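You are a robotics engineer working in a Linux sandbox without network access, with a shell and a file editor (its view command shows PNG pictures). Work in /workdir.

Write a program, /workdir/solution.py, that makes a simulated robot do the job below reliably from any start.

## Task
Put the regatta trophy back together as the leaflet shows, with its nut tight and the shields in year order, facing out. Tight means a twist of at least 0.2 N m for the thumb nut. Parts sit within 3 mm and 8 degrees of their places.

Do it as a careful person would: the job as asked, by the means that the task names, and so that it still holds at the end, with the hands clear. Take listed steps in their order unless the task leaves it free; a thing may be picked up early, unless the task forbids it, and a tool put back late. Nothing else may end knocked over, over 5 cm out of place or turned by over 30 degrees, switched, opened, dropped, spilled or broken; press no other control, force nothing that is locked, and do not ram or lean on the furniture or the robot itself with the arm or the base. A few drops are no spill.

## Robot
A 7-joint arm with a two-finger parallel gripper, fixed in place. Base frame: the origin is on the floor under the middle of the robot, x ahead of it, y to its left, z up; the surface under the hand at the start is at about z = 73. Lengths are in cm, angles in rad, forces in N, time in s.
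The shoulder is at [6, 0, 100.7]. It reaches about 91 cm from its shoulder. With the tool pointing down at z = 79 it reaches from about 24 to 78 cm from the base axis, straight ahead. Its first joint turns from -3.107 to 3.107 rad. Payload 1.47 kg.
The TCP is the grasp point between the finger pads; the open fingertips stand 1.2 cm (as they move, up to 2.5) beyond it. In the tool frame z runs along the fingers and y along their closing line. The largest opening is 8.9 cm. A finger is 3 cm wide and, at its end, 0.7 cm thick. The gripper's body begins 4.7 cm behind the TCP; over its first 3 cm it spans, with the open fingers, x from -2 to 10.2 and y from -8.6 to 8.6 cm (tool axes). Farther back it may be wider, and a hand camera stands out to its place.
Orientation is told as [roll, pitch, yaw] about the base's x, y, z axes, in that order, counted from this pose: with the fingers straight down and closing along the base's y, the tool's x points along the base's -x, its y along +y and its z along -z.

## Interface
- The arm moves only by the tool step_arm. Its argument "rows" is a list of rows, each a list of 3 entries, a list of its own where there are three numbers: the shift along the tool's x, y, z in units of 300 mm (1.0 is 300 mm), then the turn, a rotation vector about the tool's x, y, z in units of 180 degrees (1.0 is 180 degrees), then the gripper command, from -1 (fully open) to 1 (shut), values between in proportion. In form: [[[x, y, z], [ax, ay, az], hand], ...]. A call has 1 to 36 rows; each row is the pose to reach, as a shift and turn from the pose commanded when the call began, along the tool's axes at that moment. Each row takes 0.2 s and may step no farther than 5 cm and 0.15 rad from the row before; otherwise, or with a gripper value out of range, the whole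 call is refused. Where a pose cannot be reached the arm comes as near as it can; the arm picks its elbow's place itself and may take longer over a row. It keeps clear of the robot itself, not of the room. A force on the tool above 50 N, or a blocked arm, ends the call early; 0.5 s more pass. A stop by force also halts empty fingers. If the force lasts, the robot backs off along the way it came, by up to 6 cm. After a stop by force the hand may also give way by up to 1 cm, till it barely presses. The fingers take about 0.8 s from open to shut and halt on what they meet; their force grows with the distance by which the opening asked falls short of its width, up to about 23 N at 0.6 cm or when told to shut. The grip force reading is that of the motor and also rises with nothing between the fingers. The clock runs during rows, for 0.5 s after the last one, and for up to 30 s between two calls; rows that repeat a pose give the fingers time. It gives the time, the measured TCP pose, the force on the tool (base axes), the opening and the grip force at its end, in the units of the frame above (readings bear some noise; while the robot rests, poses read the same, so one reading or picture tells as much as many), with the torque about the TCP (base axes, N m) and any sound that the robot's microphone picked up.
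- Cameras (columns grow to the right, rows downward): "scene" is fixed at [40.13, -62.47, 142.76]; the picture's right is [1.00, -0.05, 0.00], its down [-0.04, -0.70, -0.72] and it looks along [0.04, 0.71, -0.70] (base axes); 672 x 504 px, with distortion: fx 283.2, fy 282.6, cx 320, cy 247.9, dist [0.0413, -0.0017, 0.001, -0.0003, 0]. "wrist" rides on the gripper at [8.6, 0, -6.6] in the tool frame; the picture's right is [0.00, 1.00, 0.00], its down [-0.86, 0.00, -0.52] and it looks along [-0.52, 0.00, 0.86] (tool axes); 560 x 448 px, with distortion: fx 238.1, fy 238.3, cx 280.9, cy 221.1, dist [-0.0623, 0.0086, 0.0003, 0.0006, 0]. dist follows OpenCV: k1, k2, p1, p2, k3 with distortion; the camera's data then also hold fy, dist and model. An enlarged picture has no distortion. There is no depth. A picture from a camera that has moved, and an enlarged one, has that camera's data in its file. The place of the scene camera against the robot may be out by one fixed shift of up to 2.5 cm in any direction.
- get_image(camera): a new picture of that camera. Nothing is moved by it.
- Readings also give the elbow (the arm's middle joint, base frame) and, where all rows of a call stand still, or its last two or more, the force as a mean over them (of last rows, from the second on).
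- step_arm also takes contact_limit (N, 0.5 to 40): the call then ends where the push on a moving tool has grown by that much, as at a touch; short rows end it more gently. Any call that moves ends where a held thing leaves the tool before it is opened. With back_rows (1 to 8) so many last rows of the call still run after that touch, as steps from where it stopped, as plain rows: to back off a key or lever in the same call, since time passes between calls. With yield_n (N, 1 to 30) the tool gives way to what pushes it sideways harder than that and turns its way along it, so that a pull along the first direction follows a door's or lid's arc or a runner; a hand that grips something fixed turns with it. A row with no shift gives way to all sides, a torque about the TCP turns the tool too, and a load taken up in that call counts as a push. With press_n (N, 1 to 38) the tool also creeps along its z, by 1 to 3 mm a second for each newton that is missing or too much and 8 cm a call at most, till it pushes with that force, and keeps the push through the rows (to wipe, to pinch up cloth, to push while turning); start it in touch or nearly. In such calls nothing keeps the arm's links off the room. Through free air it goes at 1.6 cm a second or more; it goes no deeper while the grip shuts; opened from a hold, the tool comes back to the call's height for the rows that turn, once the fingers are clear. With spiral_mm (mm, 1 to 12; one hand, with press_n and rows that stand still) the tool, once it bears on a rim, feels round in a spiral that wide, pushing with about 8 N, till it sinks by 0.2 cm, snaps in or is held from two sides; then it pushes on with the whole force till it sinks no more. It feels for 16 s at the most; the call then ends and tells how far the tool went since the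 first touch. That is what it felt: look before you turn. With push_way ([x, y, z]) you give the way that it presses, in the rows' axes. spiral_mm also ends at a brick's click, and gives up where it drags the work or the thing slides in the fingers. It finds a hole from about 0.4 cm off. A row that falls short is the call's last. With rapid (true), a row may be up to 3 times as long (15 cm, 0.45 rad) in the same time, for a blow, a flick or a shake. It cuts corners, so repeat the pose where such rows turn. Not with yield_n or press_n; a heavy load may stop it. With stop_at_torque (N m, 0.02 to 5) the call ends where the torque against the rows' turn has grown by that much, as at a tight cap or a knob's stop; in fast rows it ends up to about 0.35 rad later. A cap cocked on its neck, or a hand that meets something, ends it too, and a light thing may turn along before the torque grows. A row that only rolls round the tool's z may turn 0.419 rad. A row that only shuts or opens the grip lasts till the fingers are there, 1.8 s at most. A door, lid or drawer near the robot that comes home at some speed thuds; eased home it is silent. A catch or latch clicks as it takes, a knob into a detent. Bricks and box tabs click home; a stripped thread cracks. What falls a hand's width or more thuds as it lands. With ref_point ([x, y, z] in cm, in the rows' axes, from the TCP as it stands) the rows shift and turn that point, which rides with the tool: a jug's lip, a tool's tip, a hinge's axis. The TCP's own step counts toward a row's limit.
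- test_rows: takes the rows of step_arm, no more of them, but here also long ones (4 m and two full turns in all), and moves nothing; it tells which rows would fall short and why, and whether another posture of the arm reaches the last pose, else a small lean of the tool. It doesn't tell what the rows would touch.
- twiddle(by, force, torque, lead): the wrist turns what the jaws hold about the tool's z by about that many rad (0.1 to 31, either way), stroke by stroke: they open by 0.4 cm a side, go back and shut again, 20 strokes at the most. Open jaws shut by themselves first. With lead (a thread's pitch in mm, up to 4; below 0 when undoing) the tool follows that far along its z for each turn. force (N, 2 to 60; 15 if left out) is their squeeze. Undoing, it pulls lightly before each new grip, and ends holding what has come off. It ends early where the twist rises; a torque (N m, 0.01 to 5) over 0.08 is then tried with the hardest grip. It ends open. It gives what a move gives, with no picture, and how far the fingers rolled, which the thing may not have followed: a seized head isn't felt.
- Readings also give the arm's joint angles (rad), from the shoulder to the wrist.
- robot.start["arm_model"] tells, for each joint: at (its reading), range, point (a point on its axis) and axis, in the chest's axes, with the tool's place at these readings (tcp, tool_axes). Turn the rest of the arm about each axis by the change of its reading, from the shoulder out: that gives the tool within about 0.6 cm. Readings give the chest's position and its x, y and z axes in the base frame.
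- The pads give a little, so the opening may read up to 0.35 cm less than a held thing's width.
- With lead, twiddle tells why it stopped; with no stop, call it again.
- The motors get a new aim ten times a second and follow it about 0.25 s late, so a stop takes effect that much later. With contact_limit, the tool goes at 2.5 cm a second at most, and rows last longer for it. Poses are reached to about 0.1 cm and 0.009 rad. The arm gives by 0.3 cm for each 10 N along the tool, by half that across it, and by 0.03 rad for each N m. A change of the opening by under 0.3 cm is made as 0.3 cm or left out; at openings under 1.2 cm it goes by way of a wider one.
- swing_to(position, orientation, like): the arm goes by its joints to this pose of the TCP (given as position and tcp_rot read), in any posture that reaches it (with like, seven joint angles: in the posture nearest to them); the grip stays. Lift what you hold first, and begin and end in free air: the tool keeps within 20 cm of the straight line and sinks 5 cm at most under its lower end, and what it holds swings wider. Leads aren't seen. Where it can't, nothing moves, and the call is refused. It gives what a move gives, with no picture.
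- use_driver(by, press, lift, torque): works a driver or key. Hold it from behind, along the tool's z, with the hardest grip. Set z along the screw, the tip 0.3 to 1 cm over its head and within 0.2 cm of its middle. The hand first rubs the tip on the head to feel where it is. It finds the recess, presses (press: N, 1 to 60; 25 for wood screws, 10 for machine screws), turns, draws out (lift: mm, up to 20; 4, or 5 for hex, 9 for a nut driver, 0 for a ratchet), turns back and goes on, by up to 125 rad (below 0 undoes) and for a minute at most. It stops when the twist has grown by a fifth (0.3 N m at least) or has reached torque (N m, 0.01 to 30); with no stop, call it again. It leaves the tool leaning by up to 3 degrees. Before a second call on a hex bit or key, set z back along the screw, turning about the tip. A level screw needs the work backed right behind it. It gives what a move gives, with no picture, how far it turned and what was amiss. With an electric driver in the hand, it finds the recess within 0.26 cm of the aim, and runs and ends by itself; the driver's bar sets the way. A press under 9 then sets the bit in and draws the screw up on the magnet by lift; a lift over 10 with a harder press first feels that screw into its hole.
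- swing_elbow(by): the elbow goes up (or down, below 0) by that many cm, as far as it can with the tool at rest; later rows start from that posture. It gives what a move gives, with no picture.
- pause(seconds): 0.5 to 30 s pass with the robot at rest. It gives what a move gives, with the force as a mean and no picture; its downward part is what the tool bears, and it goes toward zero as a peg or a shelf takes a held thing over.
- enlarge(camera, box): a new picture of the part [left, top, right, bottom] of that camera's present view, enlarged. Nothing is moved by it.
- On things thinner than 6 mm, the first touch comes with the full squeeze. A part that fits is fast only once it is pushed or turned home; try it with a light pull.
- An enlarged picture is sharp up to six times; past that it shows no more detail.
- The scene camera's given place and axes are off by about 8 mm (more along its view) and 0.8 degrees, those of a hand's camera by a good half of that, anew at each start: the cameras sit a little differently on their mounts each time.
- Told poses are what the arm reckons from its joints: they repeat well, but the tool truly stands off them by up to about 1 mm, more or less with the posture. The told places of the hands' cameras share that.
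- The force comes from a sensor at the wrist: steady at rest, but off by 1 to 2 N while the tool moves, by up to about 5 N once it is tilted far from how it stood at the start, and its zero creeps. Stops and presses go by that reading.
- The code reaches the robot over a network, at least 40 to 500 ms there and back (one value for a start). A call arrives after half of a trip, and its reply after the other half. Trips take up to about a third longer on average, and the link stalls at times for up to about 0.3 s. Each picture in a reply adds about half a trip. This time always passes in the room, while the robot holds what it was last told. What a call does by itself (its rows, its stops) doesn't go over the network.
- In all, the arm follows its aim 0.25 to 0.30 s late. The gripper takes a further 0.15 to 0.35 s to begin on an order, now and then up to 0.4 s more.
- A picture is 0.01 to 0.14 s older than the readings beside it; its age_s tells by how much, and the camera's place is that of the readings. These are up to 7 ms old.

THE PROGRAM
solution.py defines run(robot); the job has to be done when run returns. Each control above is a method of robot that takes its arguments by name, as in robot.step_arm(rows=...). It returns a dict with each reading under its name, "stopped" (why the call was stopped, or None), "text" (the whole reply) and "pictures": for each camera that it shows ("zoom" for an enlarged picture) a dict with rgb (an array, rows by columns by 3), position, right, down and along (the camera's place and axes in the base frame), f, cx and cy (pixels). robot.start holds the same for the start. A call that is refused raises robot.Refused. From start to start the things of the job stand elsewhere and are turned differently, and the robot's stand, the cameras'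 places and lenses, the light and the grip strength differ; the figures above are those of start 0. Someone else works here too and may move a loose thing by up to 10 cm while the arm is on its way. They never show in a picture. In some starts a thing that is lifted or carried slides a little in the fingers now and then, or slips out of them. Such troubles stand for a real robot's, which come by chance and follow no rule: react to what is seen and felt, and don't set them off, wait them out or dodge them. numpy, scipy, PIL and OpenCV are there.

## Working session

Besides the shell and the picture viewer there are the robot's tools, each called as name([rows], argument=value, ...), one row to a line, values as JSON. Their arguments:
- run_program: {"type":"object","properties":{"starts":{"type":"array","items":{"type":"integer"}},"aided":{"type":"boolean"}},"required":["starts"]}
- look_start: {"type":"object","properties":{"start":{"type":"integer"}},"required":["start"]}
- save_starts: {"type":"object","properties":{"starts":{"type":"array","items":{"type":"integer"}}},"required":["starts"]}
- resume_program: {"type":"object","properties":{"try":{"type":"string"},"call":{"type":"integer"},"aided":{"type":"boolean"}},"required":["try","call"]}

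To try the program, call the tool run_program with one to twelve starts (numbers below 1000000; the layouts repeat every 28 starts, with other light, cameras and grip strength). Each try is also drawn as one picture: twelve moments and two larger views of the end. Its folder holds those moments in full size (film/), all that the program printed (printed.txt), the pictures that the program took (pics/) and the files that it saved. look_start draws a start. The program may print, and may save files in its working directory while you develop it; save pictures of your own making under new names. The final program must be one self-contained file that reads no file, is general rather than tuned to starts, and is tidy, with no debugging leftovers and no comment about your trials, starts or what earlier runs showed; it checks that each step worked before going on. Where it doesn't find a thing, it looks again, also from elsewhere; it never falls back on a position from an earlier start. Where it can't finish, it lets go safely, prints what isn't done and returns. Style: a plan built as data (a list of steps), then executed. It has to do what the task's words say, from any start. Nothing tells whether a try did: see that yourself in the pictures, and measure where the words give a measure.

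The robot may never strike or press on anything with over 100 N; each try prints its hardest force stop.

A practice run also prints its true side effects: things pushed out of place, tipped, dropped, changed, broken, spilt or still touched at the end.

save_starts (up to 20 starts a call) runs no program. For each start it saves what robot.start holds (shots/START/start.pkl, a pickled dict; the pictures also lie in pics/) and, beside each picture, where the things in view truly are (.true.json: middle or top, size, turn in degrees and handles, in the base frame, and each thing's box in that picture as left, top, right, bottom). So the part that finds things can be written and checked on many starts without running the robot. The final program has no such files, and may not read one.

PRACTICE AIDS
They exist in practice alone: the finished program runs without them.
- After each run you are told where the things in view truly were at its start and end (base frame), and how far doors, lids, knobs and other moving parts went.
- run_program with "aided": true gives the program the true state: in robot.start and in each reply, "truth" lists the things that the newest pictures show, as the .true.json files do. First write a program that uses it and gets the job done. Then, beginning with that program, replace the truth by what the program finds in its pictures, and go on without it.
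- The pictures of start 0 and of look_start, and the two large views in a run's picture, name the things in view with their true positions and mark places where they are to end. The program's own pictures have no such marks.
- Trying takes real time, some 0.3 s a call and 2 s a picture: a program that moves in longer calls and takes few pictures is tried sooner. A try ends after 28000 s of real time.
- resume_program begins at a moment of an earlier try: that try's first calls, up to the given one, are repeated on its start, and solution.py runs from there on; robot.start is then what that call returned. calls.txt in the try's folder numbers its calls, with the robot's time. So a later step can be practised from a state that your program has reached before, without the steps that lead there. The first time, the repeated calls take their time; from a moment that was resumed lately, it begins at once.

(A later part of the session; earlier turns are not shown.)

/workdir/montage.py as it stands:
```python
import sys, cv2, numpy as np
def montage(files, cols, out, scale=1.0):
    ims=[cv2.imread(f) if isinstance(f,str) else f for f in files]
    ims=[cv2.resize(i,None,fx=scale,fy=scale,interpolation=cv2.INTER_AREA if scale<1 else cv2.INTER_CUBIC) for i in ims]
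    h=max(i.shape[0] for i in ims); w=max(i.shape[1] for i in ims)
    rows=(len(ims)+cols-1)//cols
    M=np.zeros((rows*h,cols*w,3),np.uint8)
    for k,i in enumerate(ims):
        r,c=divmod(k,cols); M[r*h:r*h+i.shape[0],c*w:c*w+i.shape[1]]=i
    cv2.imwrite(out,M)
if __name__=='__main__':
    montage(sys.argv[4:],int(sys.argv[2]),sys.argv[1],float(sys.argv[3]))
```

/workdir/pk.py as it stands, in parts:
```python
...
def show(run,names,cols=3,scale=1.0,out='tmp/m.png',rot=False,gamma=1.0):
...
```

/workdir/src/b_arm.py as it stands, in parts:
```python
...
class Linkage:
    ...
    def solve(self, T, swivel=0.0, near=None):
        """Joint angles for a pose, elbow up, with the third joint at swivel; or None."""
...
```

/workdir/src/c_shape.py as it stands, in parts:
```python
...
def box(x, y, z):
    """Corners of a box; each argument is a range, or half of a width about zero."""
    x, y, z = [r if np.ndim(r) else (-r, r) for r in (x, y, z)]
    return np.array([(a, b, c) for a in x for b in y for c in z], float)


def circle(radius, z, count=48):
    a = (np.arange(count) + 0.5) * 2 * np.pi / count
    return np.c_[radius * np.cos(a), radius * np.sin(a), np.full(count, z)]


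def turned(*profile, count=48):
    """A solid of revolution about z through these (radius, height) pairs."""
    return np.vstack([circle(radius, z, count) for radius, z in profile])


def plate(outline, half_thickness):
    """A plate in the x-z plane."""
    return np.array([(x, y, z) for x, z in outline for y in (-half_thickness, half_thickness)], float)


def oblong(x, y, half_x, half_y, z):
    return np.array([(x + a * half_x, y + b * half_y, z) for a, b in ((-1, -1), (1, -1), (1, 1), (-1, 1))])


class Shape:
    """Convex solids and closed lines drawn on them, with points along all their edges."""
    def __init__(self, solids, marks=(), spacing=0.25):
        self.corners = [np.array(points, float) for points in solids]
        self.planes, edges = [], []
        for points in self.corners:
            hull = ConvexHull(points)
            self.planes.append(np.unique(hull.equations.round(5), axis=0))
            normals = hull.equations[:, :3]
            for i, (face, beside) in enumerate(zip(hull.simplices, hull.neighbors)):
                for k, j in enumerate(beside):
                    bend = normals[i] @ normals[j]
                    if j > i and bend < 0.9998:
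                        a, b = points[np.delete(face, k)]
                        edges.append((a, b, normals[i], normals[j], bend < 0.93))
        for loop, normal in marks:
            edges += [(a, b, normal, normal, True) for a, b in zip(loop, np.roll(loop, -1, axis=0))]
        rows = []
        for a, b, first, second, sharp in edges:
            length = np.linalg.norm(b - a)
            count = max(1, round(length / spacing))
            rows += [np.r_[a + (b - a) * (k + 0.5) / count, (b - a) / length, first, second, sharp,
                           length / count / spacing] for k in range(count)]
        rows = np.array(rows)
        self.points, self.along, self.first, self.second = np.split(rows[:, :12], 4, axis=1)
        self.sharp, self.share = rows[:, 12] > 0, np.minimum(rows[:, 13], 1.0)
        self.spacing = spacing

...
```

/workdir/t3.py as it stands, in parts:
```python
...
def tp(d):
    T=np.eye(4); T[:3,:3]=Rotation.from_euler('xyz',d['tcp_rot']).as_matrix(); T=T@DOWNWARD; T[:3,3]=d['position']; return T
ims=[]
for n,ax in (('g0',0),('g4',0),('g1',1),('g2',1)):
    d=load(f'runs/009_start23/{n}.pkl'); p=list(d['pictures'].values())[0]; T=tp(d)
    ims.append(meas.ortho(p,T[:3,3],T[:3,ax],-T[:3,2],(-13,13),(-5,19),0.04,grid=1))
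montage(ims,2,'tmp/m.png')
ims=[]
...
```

```bash
cd /workdir; mkdir -p old; cp -r src old/src_v0; cp lib.py old/lib_v0.py
cat > src/a_head.py <<'E'
"""Puts the regatta trophy back together, step by step as its leaflet shows.

Lengths are in cm, angles in rad, forces in N.  A pose is a 4 x 4 matrix.
"""
from collections import namedtuple
from functools import lru_cache

import cv2
import numpy as np
from scipy.optimize import linear_sum_assignment
from scipy.spatial import ConvexHull
from scipy.spatial.transform import Rotation

TABLE = 73.0
UP = np.array([0.0, 0.0, 1.0])


class Trouble(Exception):
    """Something did not go as planned."""


# ---------------------------------------------------------------- poses

def pose(position=(0, 0, 0), turn=(0, 0, 0)):
    """The pose with this position and this rotation vector."""
    T = np.eye(4)
    T[:3, :3] = cv2.Rodrigues(np.array(turn, float))[0]
    T[:3, 3] = position
    return T


def upright(x=0.0, y=0.0, z=0.0, yaw=0.0):
    return pose((x, y, z), (0, 0, yaw))


def inverse(T):
    out = np.eye(4)
    out[:3, :3] = T[:3, :3].T
    out[:3, 3] = -T[:3, :3].T @ T[:3, 3]
    return out


def apply(T, points):
    return np.asarray(points, float) @ T[:3, :3].T + T[:3, 3]


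def turn_of(T):
    return Rotation.from_matrix(T[:3, :3]).as_rotvec()


def yaw_of(T):
    return float(np.arctan2(-T[0, 1], T[1, 1]))


def raised(T, height):
    return pose((0, 0, height)) @ T


def wrap(angle):
    return (angle + np.pi) % (2 * np.pi) - np.pi


def unit(v):
    return v / np.maximum(np.linalg.norm(v, axis=-1, keepdims=True), 1e-12)


def gap_between(A, B):
    """Distance and angle from one pose to another."""
    D = inverse(A) @ B
    return float(np.linalg.norm(D[:3, 3])), float(np.linalg.norm(turn_of(D)))


DOWNWARD = pose(turn=(0, np.pi, 0))


def tool_pose(position, yaw, lean=0.0):
    """The tool pointing down; a lean above 0 lifts the side that bears the camera."""
    return upright(*position, yaw) @ pose(turn=(0, lean, 0)) @ DOWNWARD


class Frame:
    """A pose within a parent frame.  A fit moves `local` about the expected pose, `home`."""

    def __init__(self, local=np.eye(4), parent=None):
        self.put(local, parent)

    def put(self, local, parent=None):
        self.local, self.home, self.parent = local, local, parent

    @property
    def pose(self):
        return self.local if self.parent is None else self.parent.pose @ self.local

    @property
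    def chain(self):
        return [self] + ([] if self.parent is None else self.parent.chain)


E
python - <<'E'
s=open('/workdir/src/c_shape.py').read()
a=s.index('        self.spacing = spacing')
s=s[:a]+'''        self.vertices = np.vstack(self.corners)
        self.middle = (self.vertices.min(0) + self.vertices.max(0)) / 2
        self.radius = np.linalg.norm(self.vertices - self.middle, axis=1).max()

    def hides(self, points, eye, margin=-0.02):
        """Which of these points lie behind the shape as seen from the eye (shape's frame)."""
        hidden = np.zeros(len(points), bool)
        aside = np.linalg.norm(np.cross(unit(points - eye), self.middle - eye), axis=1)
        near = np.flatnonzero(aside < self.radius + margin)
        for planes in self.planes if len(near) else ():
            start = points[near] @ planes[:, :3].T + planes[:, 3] - margin
            rate = (eye - points[near]) @ planes[:, :3].T
            rate[np.abs(rate) < 1e-9] = 1e-9
            enter = np.where(rate < 0, -start / rate, 0.0).max(axis=1)
            leave = np.where(rate > 0, -start / rate, 1.0).min(axis=1)
            hidden[near] |= np.maximum(enter, 0.0) < np.minimum(leave, 1.0)
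        return hidden

    def seen_from(self, eye):
        """Indices of the edge points that show from the eye (shape's frame)."""
        sight = unit(eye - self.points)
        a, b = (sight * self.first).sum(1), (sight * self.second).sum(1)
        index = np.flatnonzero(np.where(self.sharp, np.maximum(a, b) > 0.02, a * b < 0))
        return index[~self.hides(self.points[index], eye)]

    def distance(self, points, most):
        """About how near these points (shape's frame) come to the shape, if nearer than `most`."""
        for corners, planes in zip(self.corners, self.planes):
            near = points[((points > corners.min(0) - most) & (points < corners.max(0) + most)).all(1)]
            if len(near):
                most = min(most, (near @ planes[:, :3].T + planes[:, 3]).max(axis=1).min())
            if most < 0:
                break
        return float(most)


def distance_between(first, A, second, B, most):
    """About how near two shapes at these poses come to each other, if nearer than `most`."""
    D = inverse(A) @ B
    if np.linalg.norm(apply(D, second.middle) - first.middle) > first.radius + second.radius + most:
        return most
    most = first.distance(apply(D, second.points), most)
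    return second.distance(apply(inverse(D), first.points), most)


'''
open('/workdir/src/c_shape.py','w').write(s)
E
cat > src/d_parts.py <<'E'
# ---------------------------------------------------------------- the hand

def fingertips(width):
    """How far the fingertips stand beyond the TCP at this opening."""
    return float(np.sqrt(5.5 ** 2 - (width / 2 - 0.9) ** 2) - 3.0)


@lru_cache(maxsize=None)
def fingers(width):
    inner, tip = width / 2, fingertips(width)
    pad = plate([(-1.3, tip), (1.3, tip), (1.6, tip - 0.3), (1.6, tip - 3.9), (-1.6, tip - 3.9),
                 (-1.6, tip - 0.3)], 0.35) + (0, inner + 0.35, 0)
    back = box(0.85, (inner + 0.7, inner + 1.25), (tip - 4.0, tip - 0.8))
    link = np.vstack([box(1.3, (inner + 0.4, inner + 1.6), (tip - 4.9, tip - 3.9)),
                      box(1.3, (1.4, 2.8), (-6.5, -6.0))])
    knuckle = np.vstack([box(0.7, (inner + 0.9, inner + 1.6), (tip - 4.9, tip - 3.9)),
                         box(0.7, (inner + 1.6, min(inner + 5.2, 8.6)), (tip - 8.2, tip - 5.7))])
    return Shape([solid * (1, side, 1) for solid in (pad, back, link, knuckle) for side in (1, -1)],
                 spacing=0.4)


GRIPPER = Shape([np.vstack([oblong(0, 0, 2.1, 4.8, -4.7), oblong(0, 0, 2.5, 5.1, -7.0),
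                            oblong(0, 0, 3.7, 4.3, -15.5)]),
                 turned((4.0, -15.5), (4.8, -26.0), count=12),
                 box((-5.5, -3.2), 1.7, (-12.4, -8.1)),
                 box(1.0, 5.5, (-17.5, -15.5)),
                 plate([(7.2, -7.5), (9.6, -6.1), (11.3, -8.9), (8.9, -10.3)], 1.4),
                 plate([(3.3, -12.0), (3.9, -12.9), (8.6, -9.4), (8.0, -8.5)], 0.6)], spacing=0.6)

Grip = namedtuple("Grip", "tool width cost")


def pinches(x, low, width, yaws=(0, np.pi), leans=(0, 15, 35, 45, -15, -30), across=0.0):
    """Grips with the pads' middle at x and their lowest point at `low`, in the thing's frame."""
    grips = []
    for yaw in yaws:
        for lean in np.radians(leans):
            height = low + 1.6 * np.cos(lean) + 1.6 * abs(np.sin(lean)) - 0.12 * abs(np.sin(2 * lean))
            tool = tool_pose((x, across, height), yaw, lean) @ pose((0, 0, 1.6 - fingertips(width)))
            grips.append(Grip(tool, width, abs(lean) + 0.1 * (lean < 0)))
    return grips


# ---------------------------------------------------------------- the things

class Kind(namedtuple("Kind", "shape grips round", defaults=((), False))):
    """A sort of thing.  The origin of its frame is where it bears on what carries it."""


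def ring(profile, hole, low):
    top, width = profile[-1][1], 2 * max(radius for radius, _ in profile)
    shape = Shape([turned(*profile)], [(circle(hole, top, 24), UP)], spacing=0.15)
    return Kind(shape, pinches(0, low, width, [0]), True)


def rod(start, end, radius):
    """A round bar between two points of the x-z plane."""
    (x, z), (far_x, far_z) = start, end
    lie = pose((x, 0, z), (0, np.arctan2(far_x - x, far_z - z), 0))
    return apply(lie, turned((radius, 0), (radius, np.hypot(far_x - x, far_z - z)), count=20))


def tab(half_width, depth):
    return np.vstack([box(half_width, 0.2, (0.15 - depth, 0)), oblong(0, 0, half_width, 0.1, -depth)])


DECK = np.array([(x, side * y, 2.6) for side in (1, -1) for x, y in
                 ((-10.9, 0), (-8.8, 1.23), (-6.05, 2.12), (-2.5, 2.63), (1.55, 2.79), (5.5, 2.59), (9.25, 2.07))])
KEEL = DECK * (0.84, 0.675, 0) + (0.43, 0, 0)

PLINTH = Kind(Shape([np.vstack([oblong(0, 0, 11.8, 6.3, 0), oblong(0, 0, 11.2, 5.7, 3.4)]),
                     np.vstack([box(0.39, 0.39, (3.4, 13.0)), oblong(0, 0, 0.29, 0.29, 13.25)]) + (0, 0.7, 0),
                     turned((0.3, 13.25), (0.3, 14.35), (0.2, 14.5), count=20) + (0, 0.7, 0)],
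                    [(oblong(4.2 * i, -4.5, 1.24, 0.36, 3.4), UP) for i in range(-2, 3)], spacing=0.2))
STRIP = Kind(Shape([box(14.0, 2.5, (0, 2.0))]))
BLOCK = Kind(Shape([box(10.5, 4.5, (0, 4.4))]))
LEAFLET = Kind(Shape([np.vstack([oblong(0, -9.55, 21.0, 0.1, 0), oblong(0, 9.55, 21.0, 0.1, 26.5)])],
                     spacing=0.6))
TIER = ring([(2.9, 0), (2.9, 1.2), (2.6, 1.8)], 0.62, 0.25)
BELL = ring([(2.3, 0), (2.3, 0.9), (1.4, 1.6)], 0.62, 0.22)
COLUMN = ring([(1.3, 0), (1.3, 2.6)], 0.62, 1.1)
DISC = ring([(1.7, 0), (2.5, 0.4), (2.5, 1.2)], 0.62, 0.3)
NUT = ring([(0.8, 0), (1.35, 0.4), (1.35, 1.4)], 0.33, 0.35)
HULL = Kind(Shape([np.vstack([DECK, KEEL])],
                  [(oblong(x, 0, half_x, half_y, 2.6), UP) for x, half_x, half_y in
                   ((-6.0, 0.85, 0.26), (-2.9, 0.76, 0.26), (0, 0.48, 0.48), (7.6, 0.85, 0.26))], spacing=0.15),
            pinches(0.6, 0.8, 5.5))
SHIELD = Kind(Shape([plate([(-1.1, 0), (1.1, 0), (1.7, 1.0), (1.7, 3.2), (-1.7, 3.2), (-1.7, 1.0)], 0.19),
                     tab(1.1, 1.2)], spacing=0.12),
              pinches(0, 1.0, 0.4))
RUDDER = Kind(Shape([box(1.05, 0.48, (0, 1.57)), rod((-1.05, 0.92), (-3.6, 1.19), 0.18), tab(0.8, 4.0)],
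                    spacing=0.12),
              pinches(0, 0.3, 1.0))
MAINSAIL = Kind(Shape([box(0.89, 0.38, (0, 0.38)), rod((0, 0.38), (0, 13.6), 0.29),
                       rod((0.29, 2.2), (8.15, 2.2), 0.17), tab(0.7, 2.2),
                       plate([(0.29, 2.36), (7.86, 2.36), (5.05, 8.02), (0.84, 13.03), (0.29, 13.03)], 0.145)],
                      spacing=0.15),
                pinches(2.2, 7.3, 0.3))
JIB = Kind(Shape([box(0.97, 0.38, (0, 0.38)), tab(0.8, 2.2),
                  plate([(-0.85, 0.38), (0.85, 0.38), (1.9, 1.3), (1.9, 10.05), (-4.0, 1.3)], 0.15)], spacing=0.15),
           pinches(0.4, 7.3, 0.3) + pinches(0, 5.0, 0.3))


class Thing(Frame):
    """One thing on the table, where it is believed to be."""

    def __init__(self, name, kind):
        super().__init__()
        self.name, self.kind, self.shape = name, kind, kind.shape


E
cat > src/e_view.py <<'E'
# ---------------------------------------------------------------- pictures

EDGE = 0.03  # the slope of log brightness, per pixel, that half counts as an edge


class View(Frame):
    """A picture and its camera.  `mount` is how the camera truly sits against its told pose."""

    def __init__(self, picture, mount, hand=(), things=()):
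        told = np.eye(4)
        axes = np.array([picture["right"], picture["down"], picture["along"]]).T
        told[:3, :3], told[:3, 3] = Rotation.from_matrix(axes).as_matrix(), picture["position"]
        super().__init__(told)
        self.mount, self.hand, self.things = mount, hand, things
        self.rgb = np.ascontiguousarray(picture["rgb"])
        self.tone = cv2.GaussianBlur(np.log(self.rgb.astype(np.float32) + 25), (0, 0), 0.8)
        self.size = np.array(self.rgb.shape[1::-1])
        self.focal = np.array([picture["f"], picture.get("fy", picture["f"])])
        self.centre = np.array([picture["cx"], picture["cy"]])
        self.dist = picture.get("dist")

    @property
    def camera(self):
        return self.local @ self.mount.local

    @property
    def eye(self):
        return self.camera[:3, 3]

    def project(self, points, camera=None):
        q = apply(inverse(self.camera if camera is None else camera), points)
        flat = q[..., :2] / np.maximum(q[..., 2:], 0.3 * np.abs(q[..., :2]).max(-1, keepdims=True) + 1e-6)
        if self.dist is not None:
            r2 = (flat ** 2).sum(-1, keepdims=True)
            flat = flat * (1 + self.dist[0] * r2 + self.dist[1] * r2 ** 2)
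        return flat * self.focal + self.centre

    def shows(self, points, own=None):
        """Which of these points are in the picture with nothing known before them."""
        pixels = self.project(points)
        free = ((pixels >= 3) & (pixels <= self.size - 4)).all(1)
        screens = [(shape, T, 0.12) for shape, T in self.hand]
        screens += [(thing.shape, thing.pose, -0.02) for thing in self.things if thing is not own]
        for shape, T, margin in screens:
            back = inverse(T)
            free[free] = ~shape.hides(apply(back, points[free]), apply(back, self.eye), margin)
        return free

    def pixel_size(self, point):
        return float(np.linalg.norm(point - self.eye) / self.focal[0])

    @staticmethod
    def read(image, pixels):
        pixels = pixels.astype(np.float32)
        return cv2.remap(image, pixels[..., 0], pixels[..., 1], cv2.INTER_LINEAR,
                         borderMode=cv2.BORDER_REPLICATE)

    def colours(self, thing, points):
        """The colours at those of a thing's points that show."""
        points = apply(thing.pose, points)
        points = points[self.shows(points)]
        if not len(points):
            return np.zeros((0, 3))
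        return self.read(self.rgb, self.project(points)[None])[0].astype(float)

    def outline(self, thing):
        """The thing's edge points that show, their weights, pixels and normals in the picture."""
        shape, T = thing.shape, thing.pose
        index = shape.seen_from(apply(inverse(T), self.eye))
        index = index[self.shows(apply(T, shape.points[index]), thing)]
        points = apply(T, shape.points[index])
        pixels = self.project(points)
        along = self.project(points + 0.01 * shape.along[index] @ T[:3, :3].T) - pixels
        length = np.minimum(np.linalg.norm(along, axis=1) * shape.lengths[index] / 0.01, 8.0)
        return points, length / 4, pixels, unit(along)[:, ::-1] * (1, -1)

    def edges_near(self, pixels, normals, reach):
        """For each pixel, how far along its normal the likeliest edge lies, and how clear it is."""
        offsets = np.arange(-int(2 * reach) - 2, int(2 * reach) + 2.1, 0.5)
        sideways = normals[:, ::-1] * (1, -1)
        line = pixels[:, None] + offsets[None, :, None] * normals[:, None]
        profile = sum(self.read(self.tone, line + s * sideways[:, None]) for s in (-2, 0, 2)) / 3
        slope = np.linalg.norm(profile[:, 4:] - profile[:, :-4], axis=2) / 2
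        offsets = offsets[3:-3]
        before, here, after = slope[:, :-2], slope[:, 1:-1], slope[:, 2:]
        strength = here ** 2 / (here ** 2 + EDGE ** 2)
        merit = ((here >= before) & (here > after)) * strength * here ** 0.25 \
            * np.exp(-0.5 * (offsets / reach) ** 2)
        rows, best = np.arange(len(pixels)), merit.argmax(1)
        a, b, c = before[rows, best], here[rows, best], after[rows, best]
        fine = 0.25 * (a - c) / np.minimum(a - 2 * b + c, -1e-9)
        return offsets[best] + np.clip(fine, -0.25, 0.25), strength[rows, best] * (merit[rows, best] > 0)

    def support(self, thing):
        """The share of the thing's visible edges that the picture bears out."""
        points, weight, pixels, normals = self.outline(thing)
        if len(points) < 6:
            return 0.0
        reach = max(1.2, 0.05 / self.pixel_size(points.mean(0)))
        offset, clear = self.edges_near(pixels, normals, reach)
        return float((weight * clear * np.exp(-0.5 * (offset / reach) ** 2)).sum() / weight.sum())


def fit(sights, slack, reaches=(0.4, 0.25, 0.15, 0.08, 0.05, 0.05)):
    """Moves frames so that the things' edges fall on the edges in the pictures.

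    sights lists (view, thing) pairs.  slack gives, for each frame that may move, how far it is
    likely to be from its home along and about its three axes.
    """
    frames = list(slack)
    stiffness = np.concatenate([1 / np.square(slack[frame]) for frame in frames])
    for distance in reaches:
        strays = [inverse(frame.home) @ frame.local for frame in frames]
        normal = np.diag(stiffness)
        pull = -stiffness * np.concatenate([np.r_[D[:3, 3], turn_of(D)] for D in strays])
        for view, thing in sights:
            points, weight, pixels, normals = view.outline(thing)
            if len(points) < 4:
                continue
            reach = max(1.5, distance / view.pixel_size(points.mean(0)))
            offset, clear = view.edges_near(pixels, normals, reach)
            weight = weight * clear / (1 + (offset / reach) ** 2) ** 2 / (4 + reach ** 2 / 4)
            slope = np.stack([((view.project(points + nudge) - pixels) * normals).sum(1)
                              for nudge in 1e-3 * np.eye(3)], axis=1) / 1e-3
            movers = [(frame, frame.pose, 1) for frame in thing.chain]
            movers += [(view, view.local, -1), (view.mount, view.camera, -1)]
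            J = np.zeros((len(points), len(stiffness)))
            for frame, T, sign in movers:
                if frame in slack:
                    axes, k = T[:3, :3] @ strays[frames.index(frame)][:3, :3].T, 6 * frames.index(frame)
                    J[:, k:k + 6] = sign * np.c_[slope @ axes, np.cross(points - T[:3, 3], slope) @ axes]
            normal += J.T @ (J * weight[:, None])
            pull += J.T @ (weight * offset)
        for frame, D, step in zip(frames, strays, np.linalg.solve(normal, pull).reshape(-1, 6)):
            frame.local = frame.home @ pose(D[:3, 3] + step[:3], step[3:]) @ pose(turn=turn_of(D))


E
python - <<'E'
s=open('/workdir/src/c_shape.py').read()
s=s.replace('''                           length / count / spacing] for k in range(count)]''','''                           length / count] for k in range(count)]''')
s=s.replace('''self.sharp, self.share = rows[:, 12] > 0, np.minimum(rows[:, 13], 1.0)''','''self.sharp, self.lengths = rows[:, 12] > 0, rows[:, 13]''')
open('/workdir/src/c_shape.py','w').write(s)
E
cat > lib.py <<'E'
import glob, pickle, os, time, json
for f in sorted(glob.glob('/workdir/src/[a-z]_*.py')): exec(compile(open(f).read(),f,'exec'))
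from montage import montage
np.set_printoptions(precision=3,suppress=True,linewidth=170)
def load(f): return pickle.load(open(f,'rb'))
def tp(d):
    T=np.eye(4); T[:3,:3]=Rotation.from_euler('xyz',d['tcp_rot']).as_matrix(); T=T@DOWNWARD; T[:3,3]=d['position']; return T
def vw(f,mount,things=()):
    d=load(f); v=View(list(d['pictures'].values())[0],mount,[(fingers(round(d['width'],1)),tp(d))],things); v.rep=d; return v
def draw(v,things,scale=1.0,gamma=0.75):
    im=((v.rgb[...,::-1]/255.)**gamma*255).astype(np.uint8)
    im=cv2.resize(im,None,fx=scale,fy=scale,interpolation=cv2.INTER_CUBIC)
    for t in things:
        pts,w,px,n=v.outline(t)
        if not len(px): continue
        r=max(1.2,0.05/v.pixel_size(pts.mean(0)))
        off,cl=v.edges_near(px,n,r)
        for p,o,c in zip(px,off,cl):
            q=(p+0.5)*scale-0.5
            cv2.circle(im,(int(round(q[0]*16)),int(round(q[1]*16))),10,(0,255,0) if abs(o)<r and c>0.4 else (255,0,255),-1,cv2.LINE_AA,4)
    return im
M24=np.array([-0.604,-0.105,1.165,-0.007,0.004,0.009])
E
cat > t4.py <<'E'
from lib import *
mount=Frame(); P=Thing('plinth',PLINTH)
vs=[vw(f'runs/007_start24/p{i}.pkl',mount) for i in range(9)]
t=[x for x in vs[0].rep['truth'] if x['name']=='trophy plinth'][0]
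P.put(upright(t['centre'][0]+0.5,t['centre'][1]-0.7,73,np.radians(t['yaw'])+0.02))
t0=time.time()
done=[]
for v in vs[:6]:
    best=(0,None)
    for dx in (-1.2,0,1.2):
        for dy in (-1.2,0,1.2):
            v.local=pose((dx,dy,0))@v.home
            fit([(v,P)],{v:[1,1,1,.02,.02,.02]},(1.0,0.7,0.5,0.3,0.2,0.1))
            s=v.support(P)
            if s>best[0]: best=(s,v.local)
            if done and len(done)>1 and s>0.6: break
    v.local=best[1]; done.append(v)
    fit([(u,P) for u in done],{mount:[.8,.8,.8,.01,.01,.01],P:[3,3,.03,.001,.001,.1],**{u:[.04]*3+[.001]*3 for u in done}},(0.1,0.1,0.05,0.05))
    print(round(best[0],2),mount.local[:3,3],turn_of(mount.local),P.local[:3,3],round(np.degrees(yaw_of(P.local)),2),[round(u.support(P),2) for u in done],round(time.time()-t0,1))
print(t)
montage([draw(v,[P]) for v in done],3,'tmp/m.png')
E
python t4.py
```

```text
0.81 [-0.063 -0.304  1.07 ] [-0.007  0.005  0.002] [32.333 48.491 73.002] -46.56 [0.82] 0.4
0.82 [-0.567 -0.121  1.174] [-0.008  0.006  0.004] [32.283 47.971 73.001] -46.64 [0.83, 0.82] 0.9
0.86 [-0.623 -0.127  1.19 ] [-0.008  0.007  0.004] [32.278 47.938 73.002] -46.6 [0.84, 0.82, 0.86] 1.3
0.82 [-0.613 -0.1    1.194] [-0.007  0.006  0.006] [32.282 47.931 73.004] -46.73 [0.85, 0.82, 0.86, 0.82] 1.7
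0.82 [-0.621 -0.102  1.192] [-0.007  0.006  0.006] [32.278 47.928 73.005] -46.78 [0.85, 0.82, 0.86, 0.82, 0.83] 2.2
0.82 [-0.631 -0.1    1.182] [-0.007  0.006  0.006] [32.278 47.929 73.004] -46.74 [0.85, 0.82, 0.86, 0.82, 0.83, 0.82] 2.8
{'name': 'trophy plinth', 'centre': [32.3, 47.9, 80.2], 'size': [23.6, 12.6, 14.5], 'yaw': -47.0, 'tilt': 0, 'foot_top_z': [73.0, 87.5]}
```

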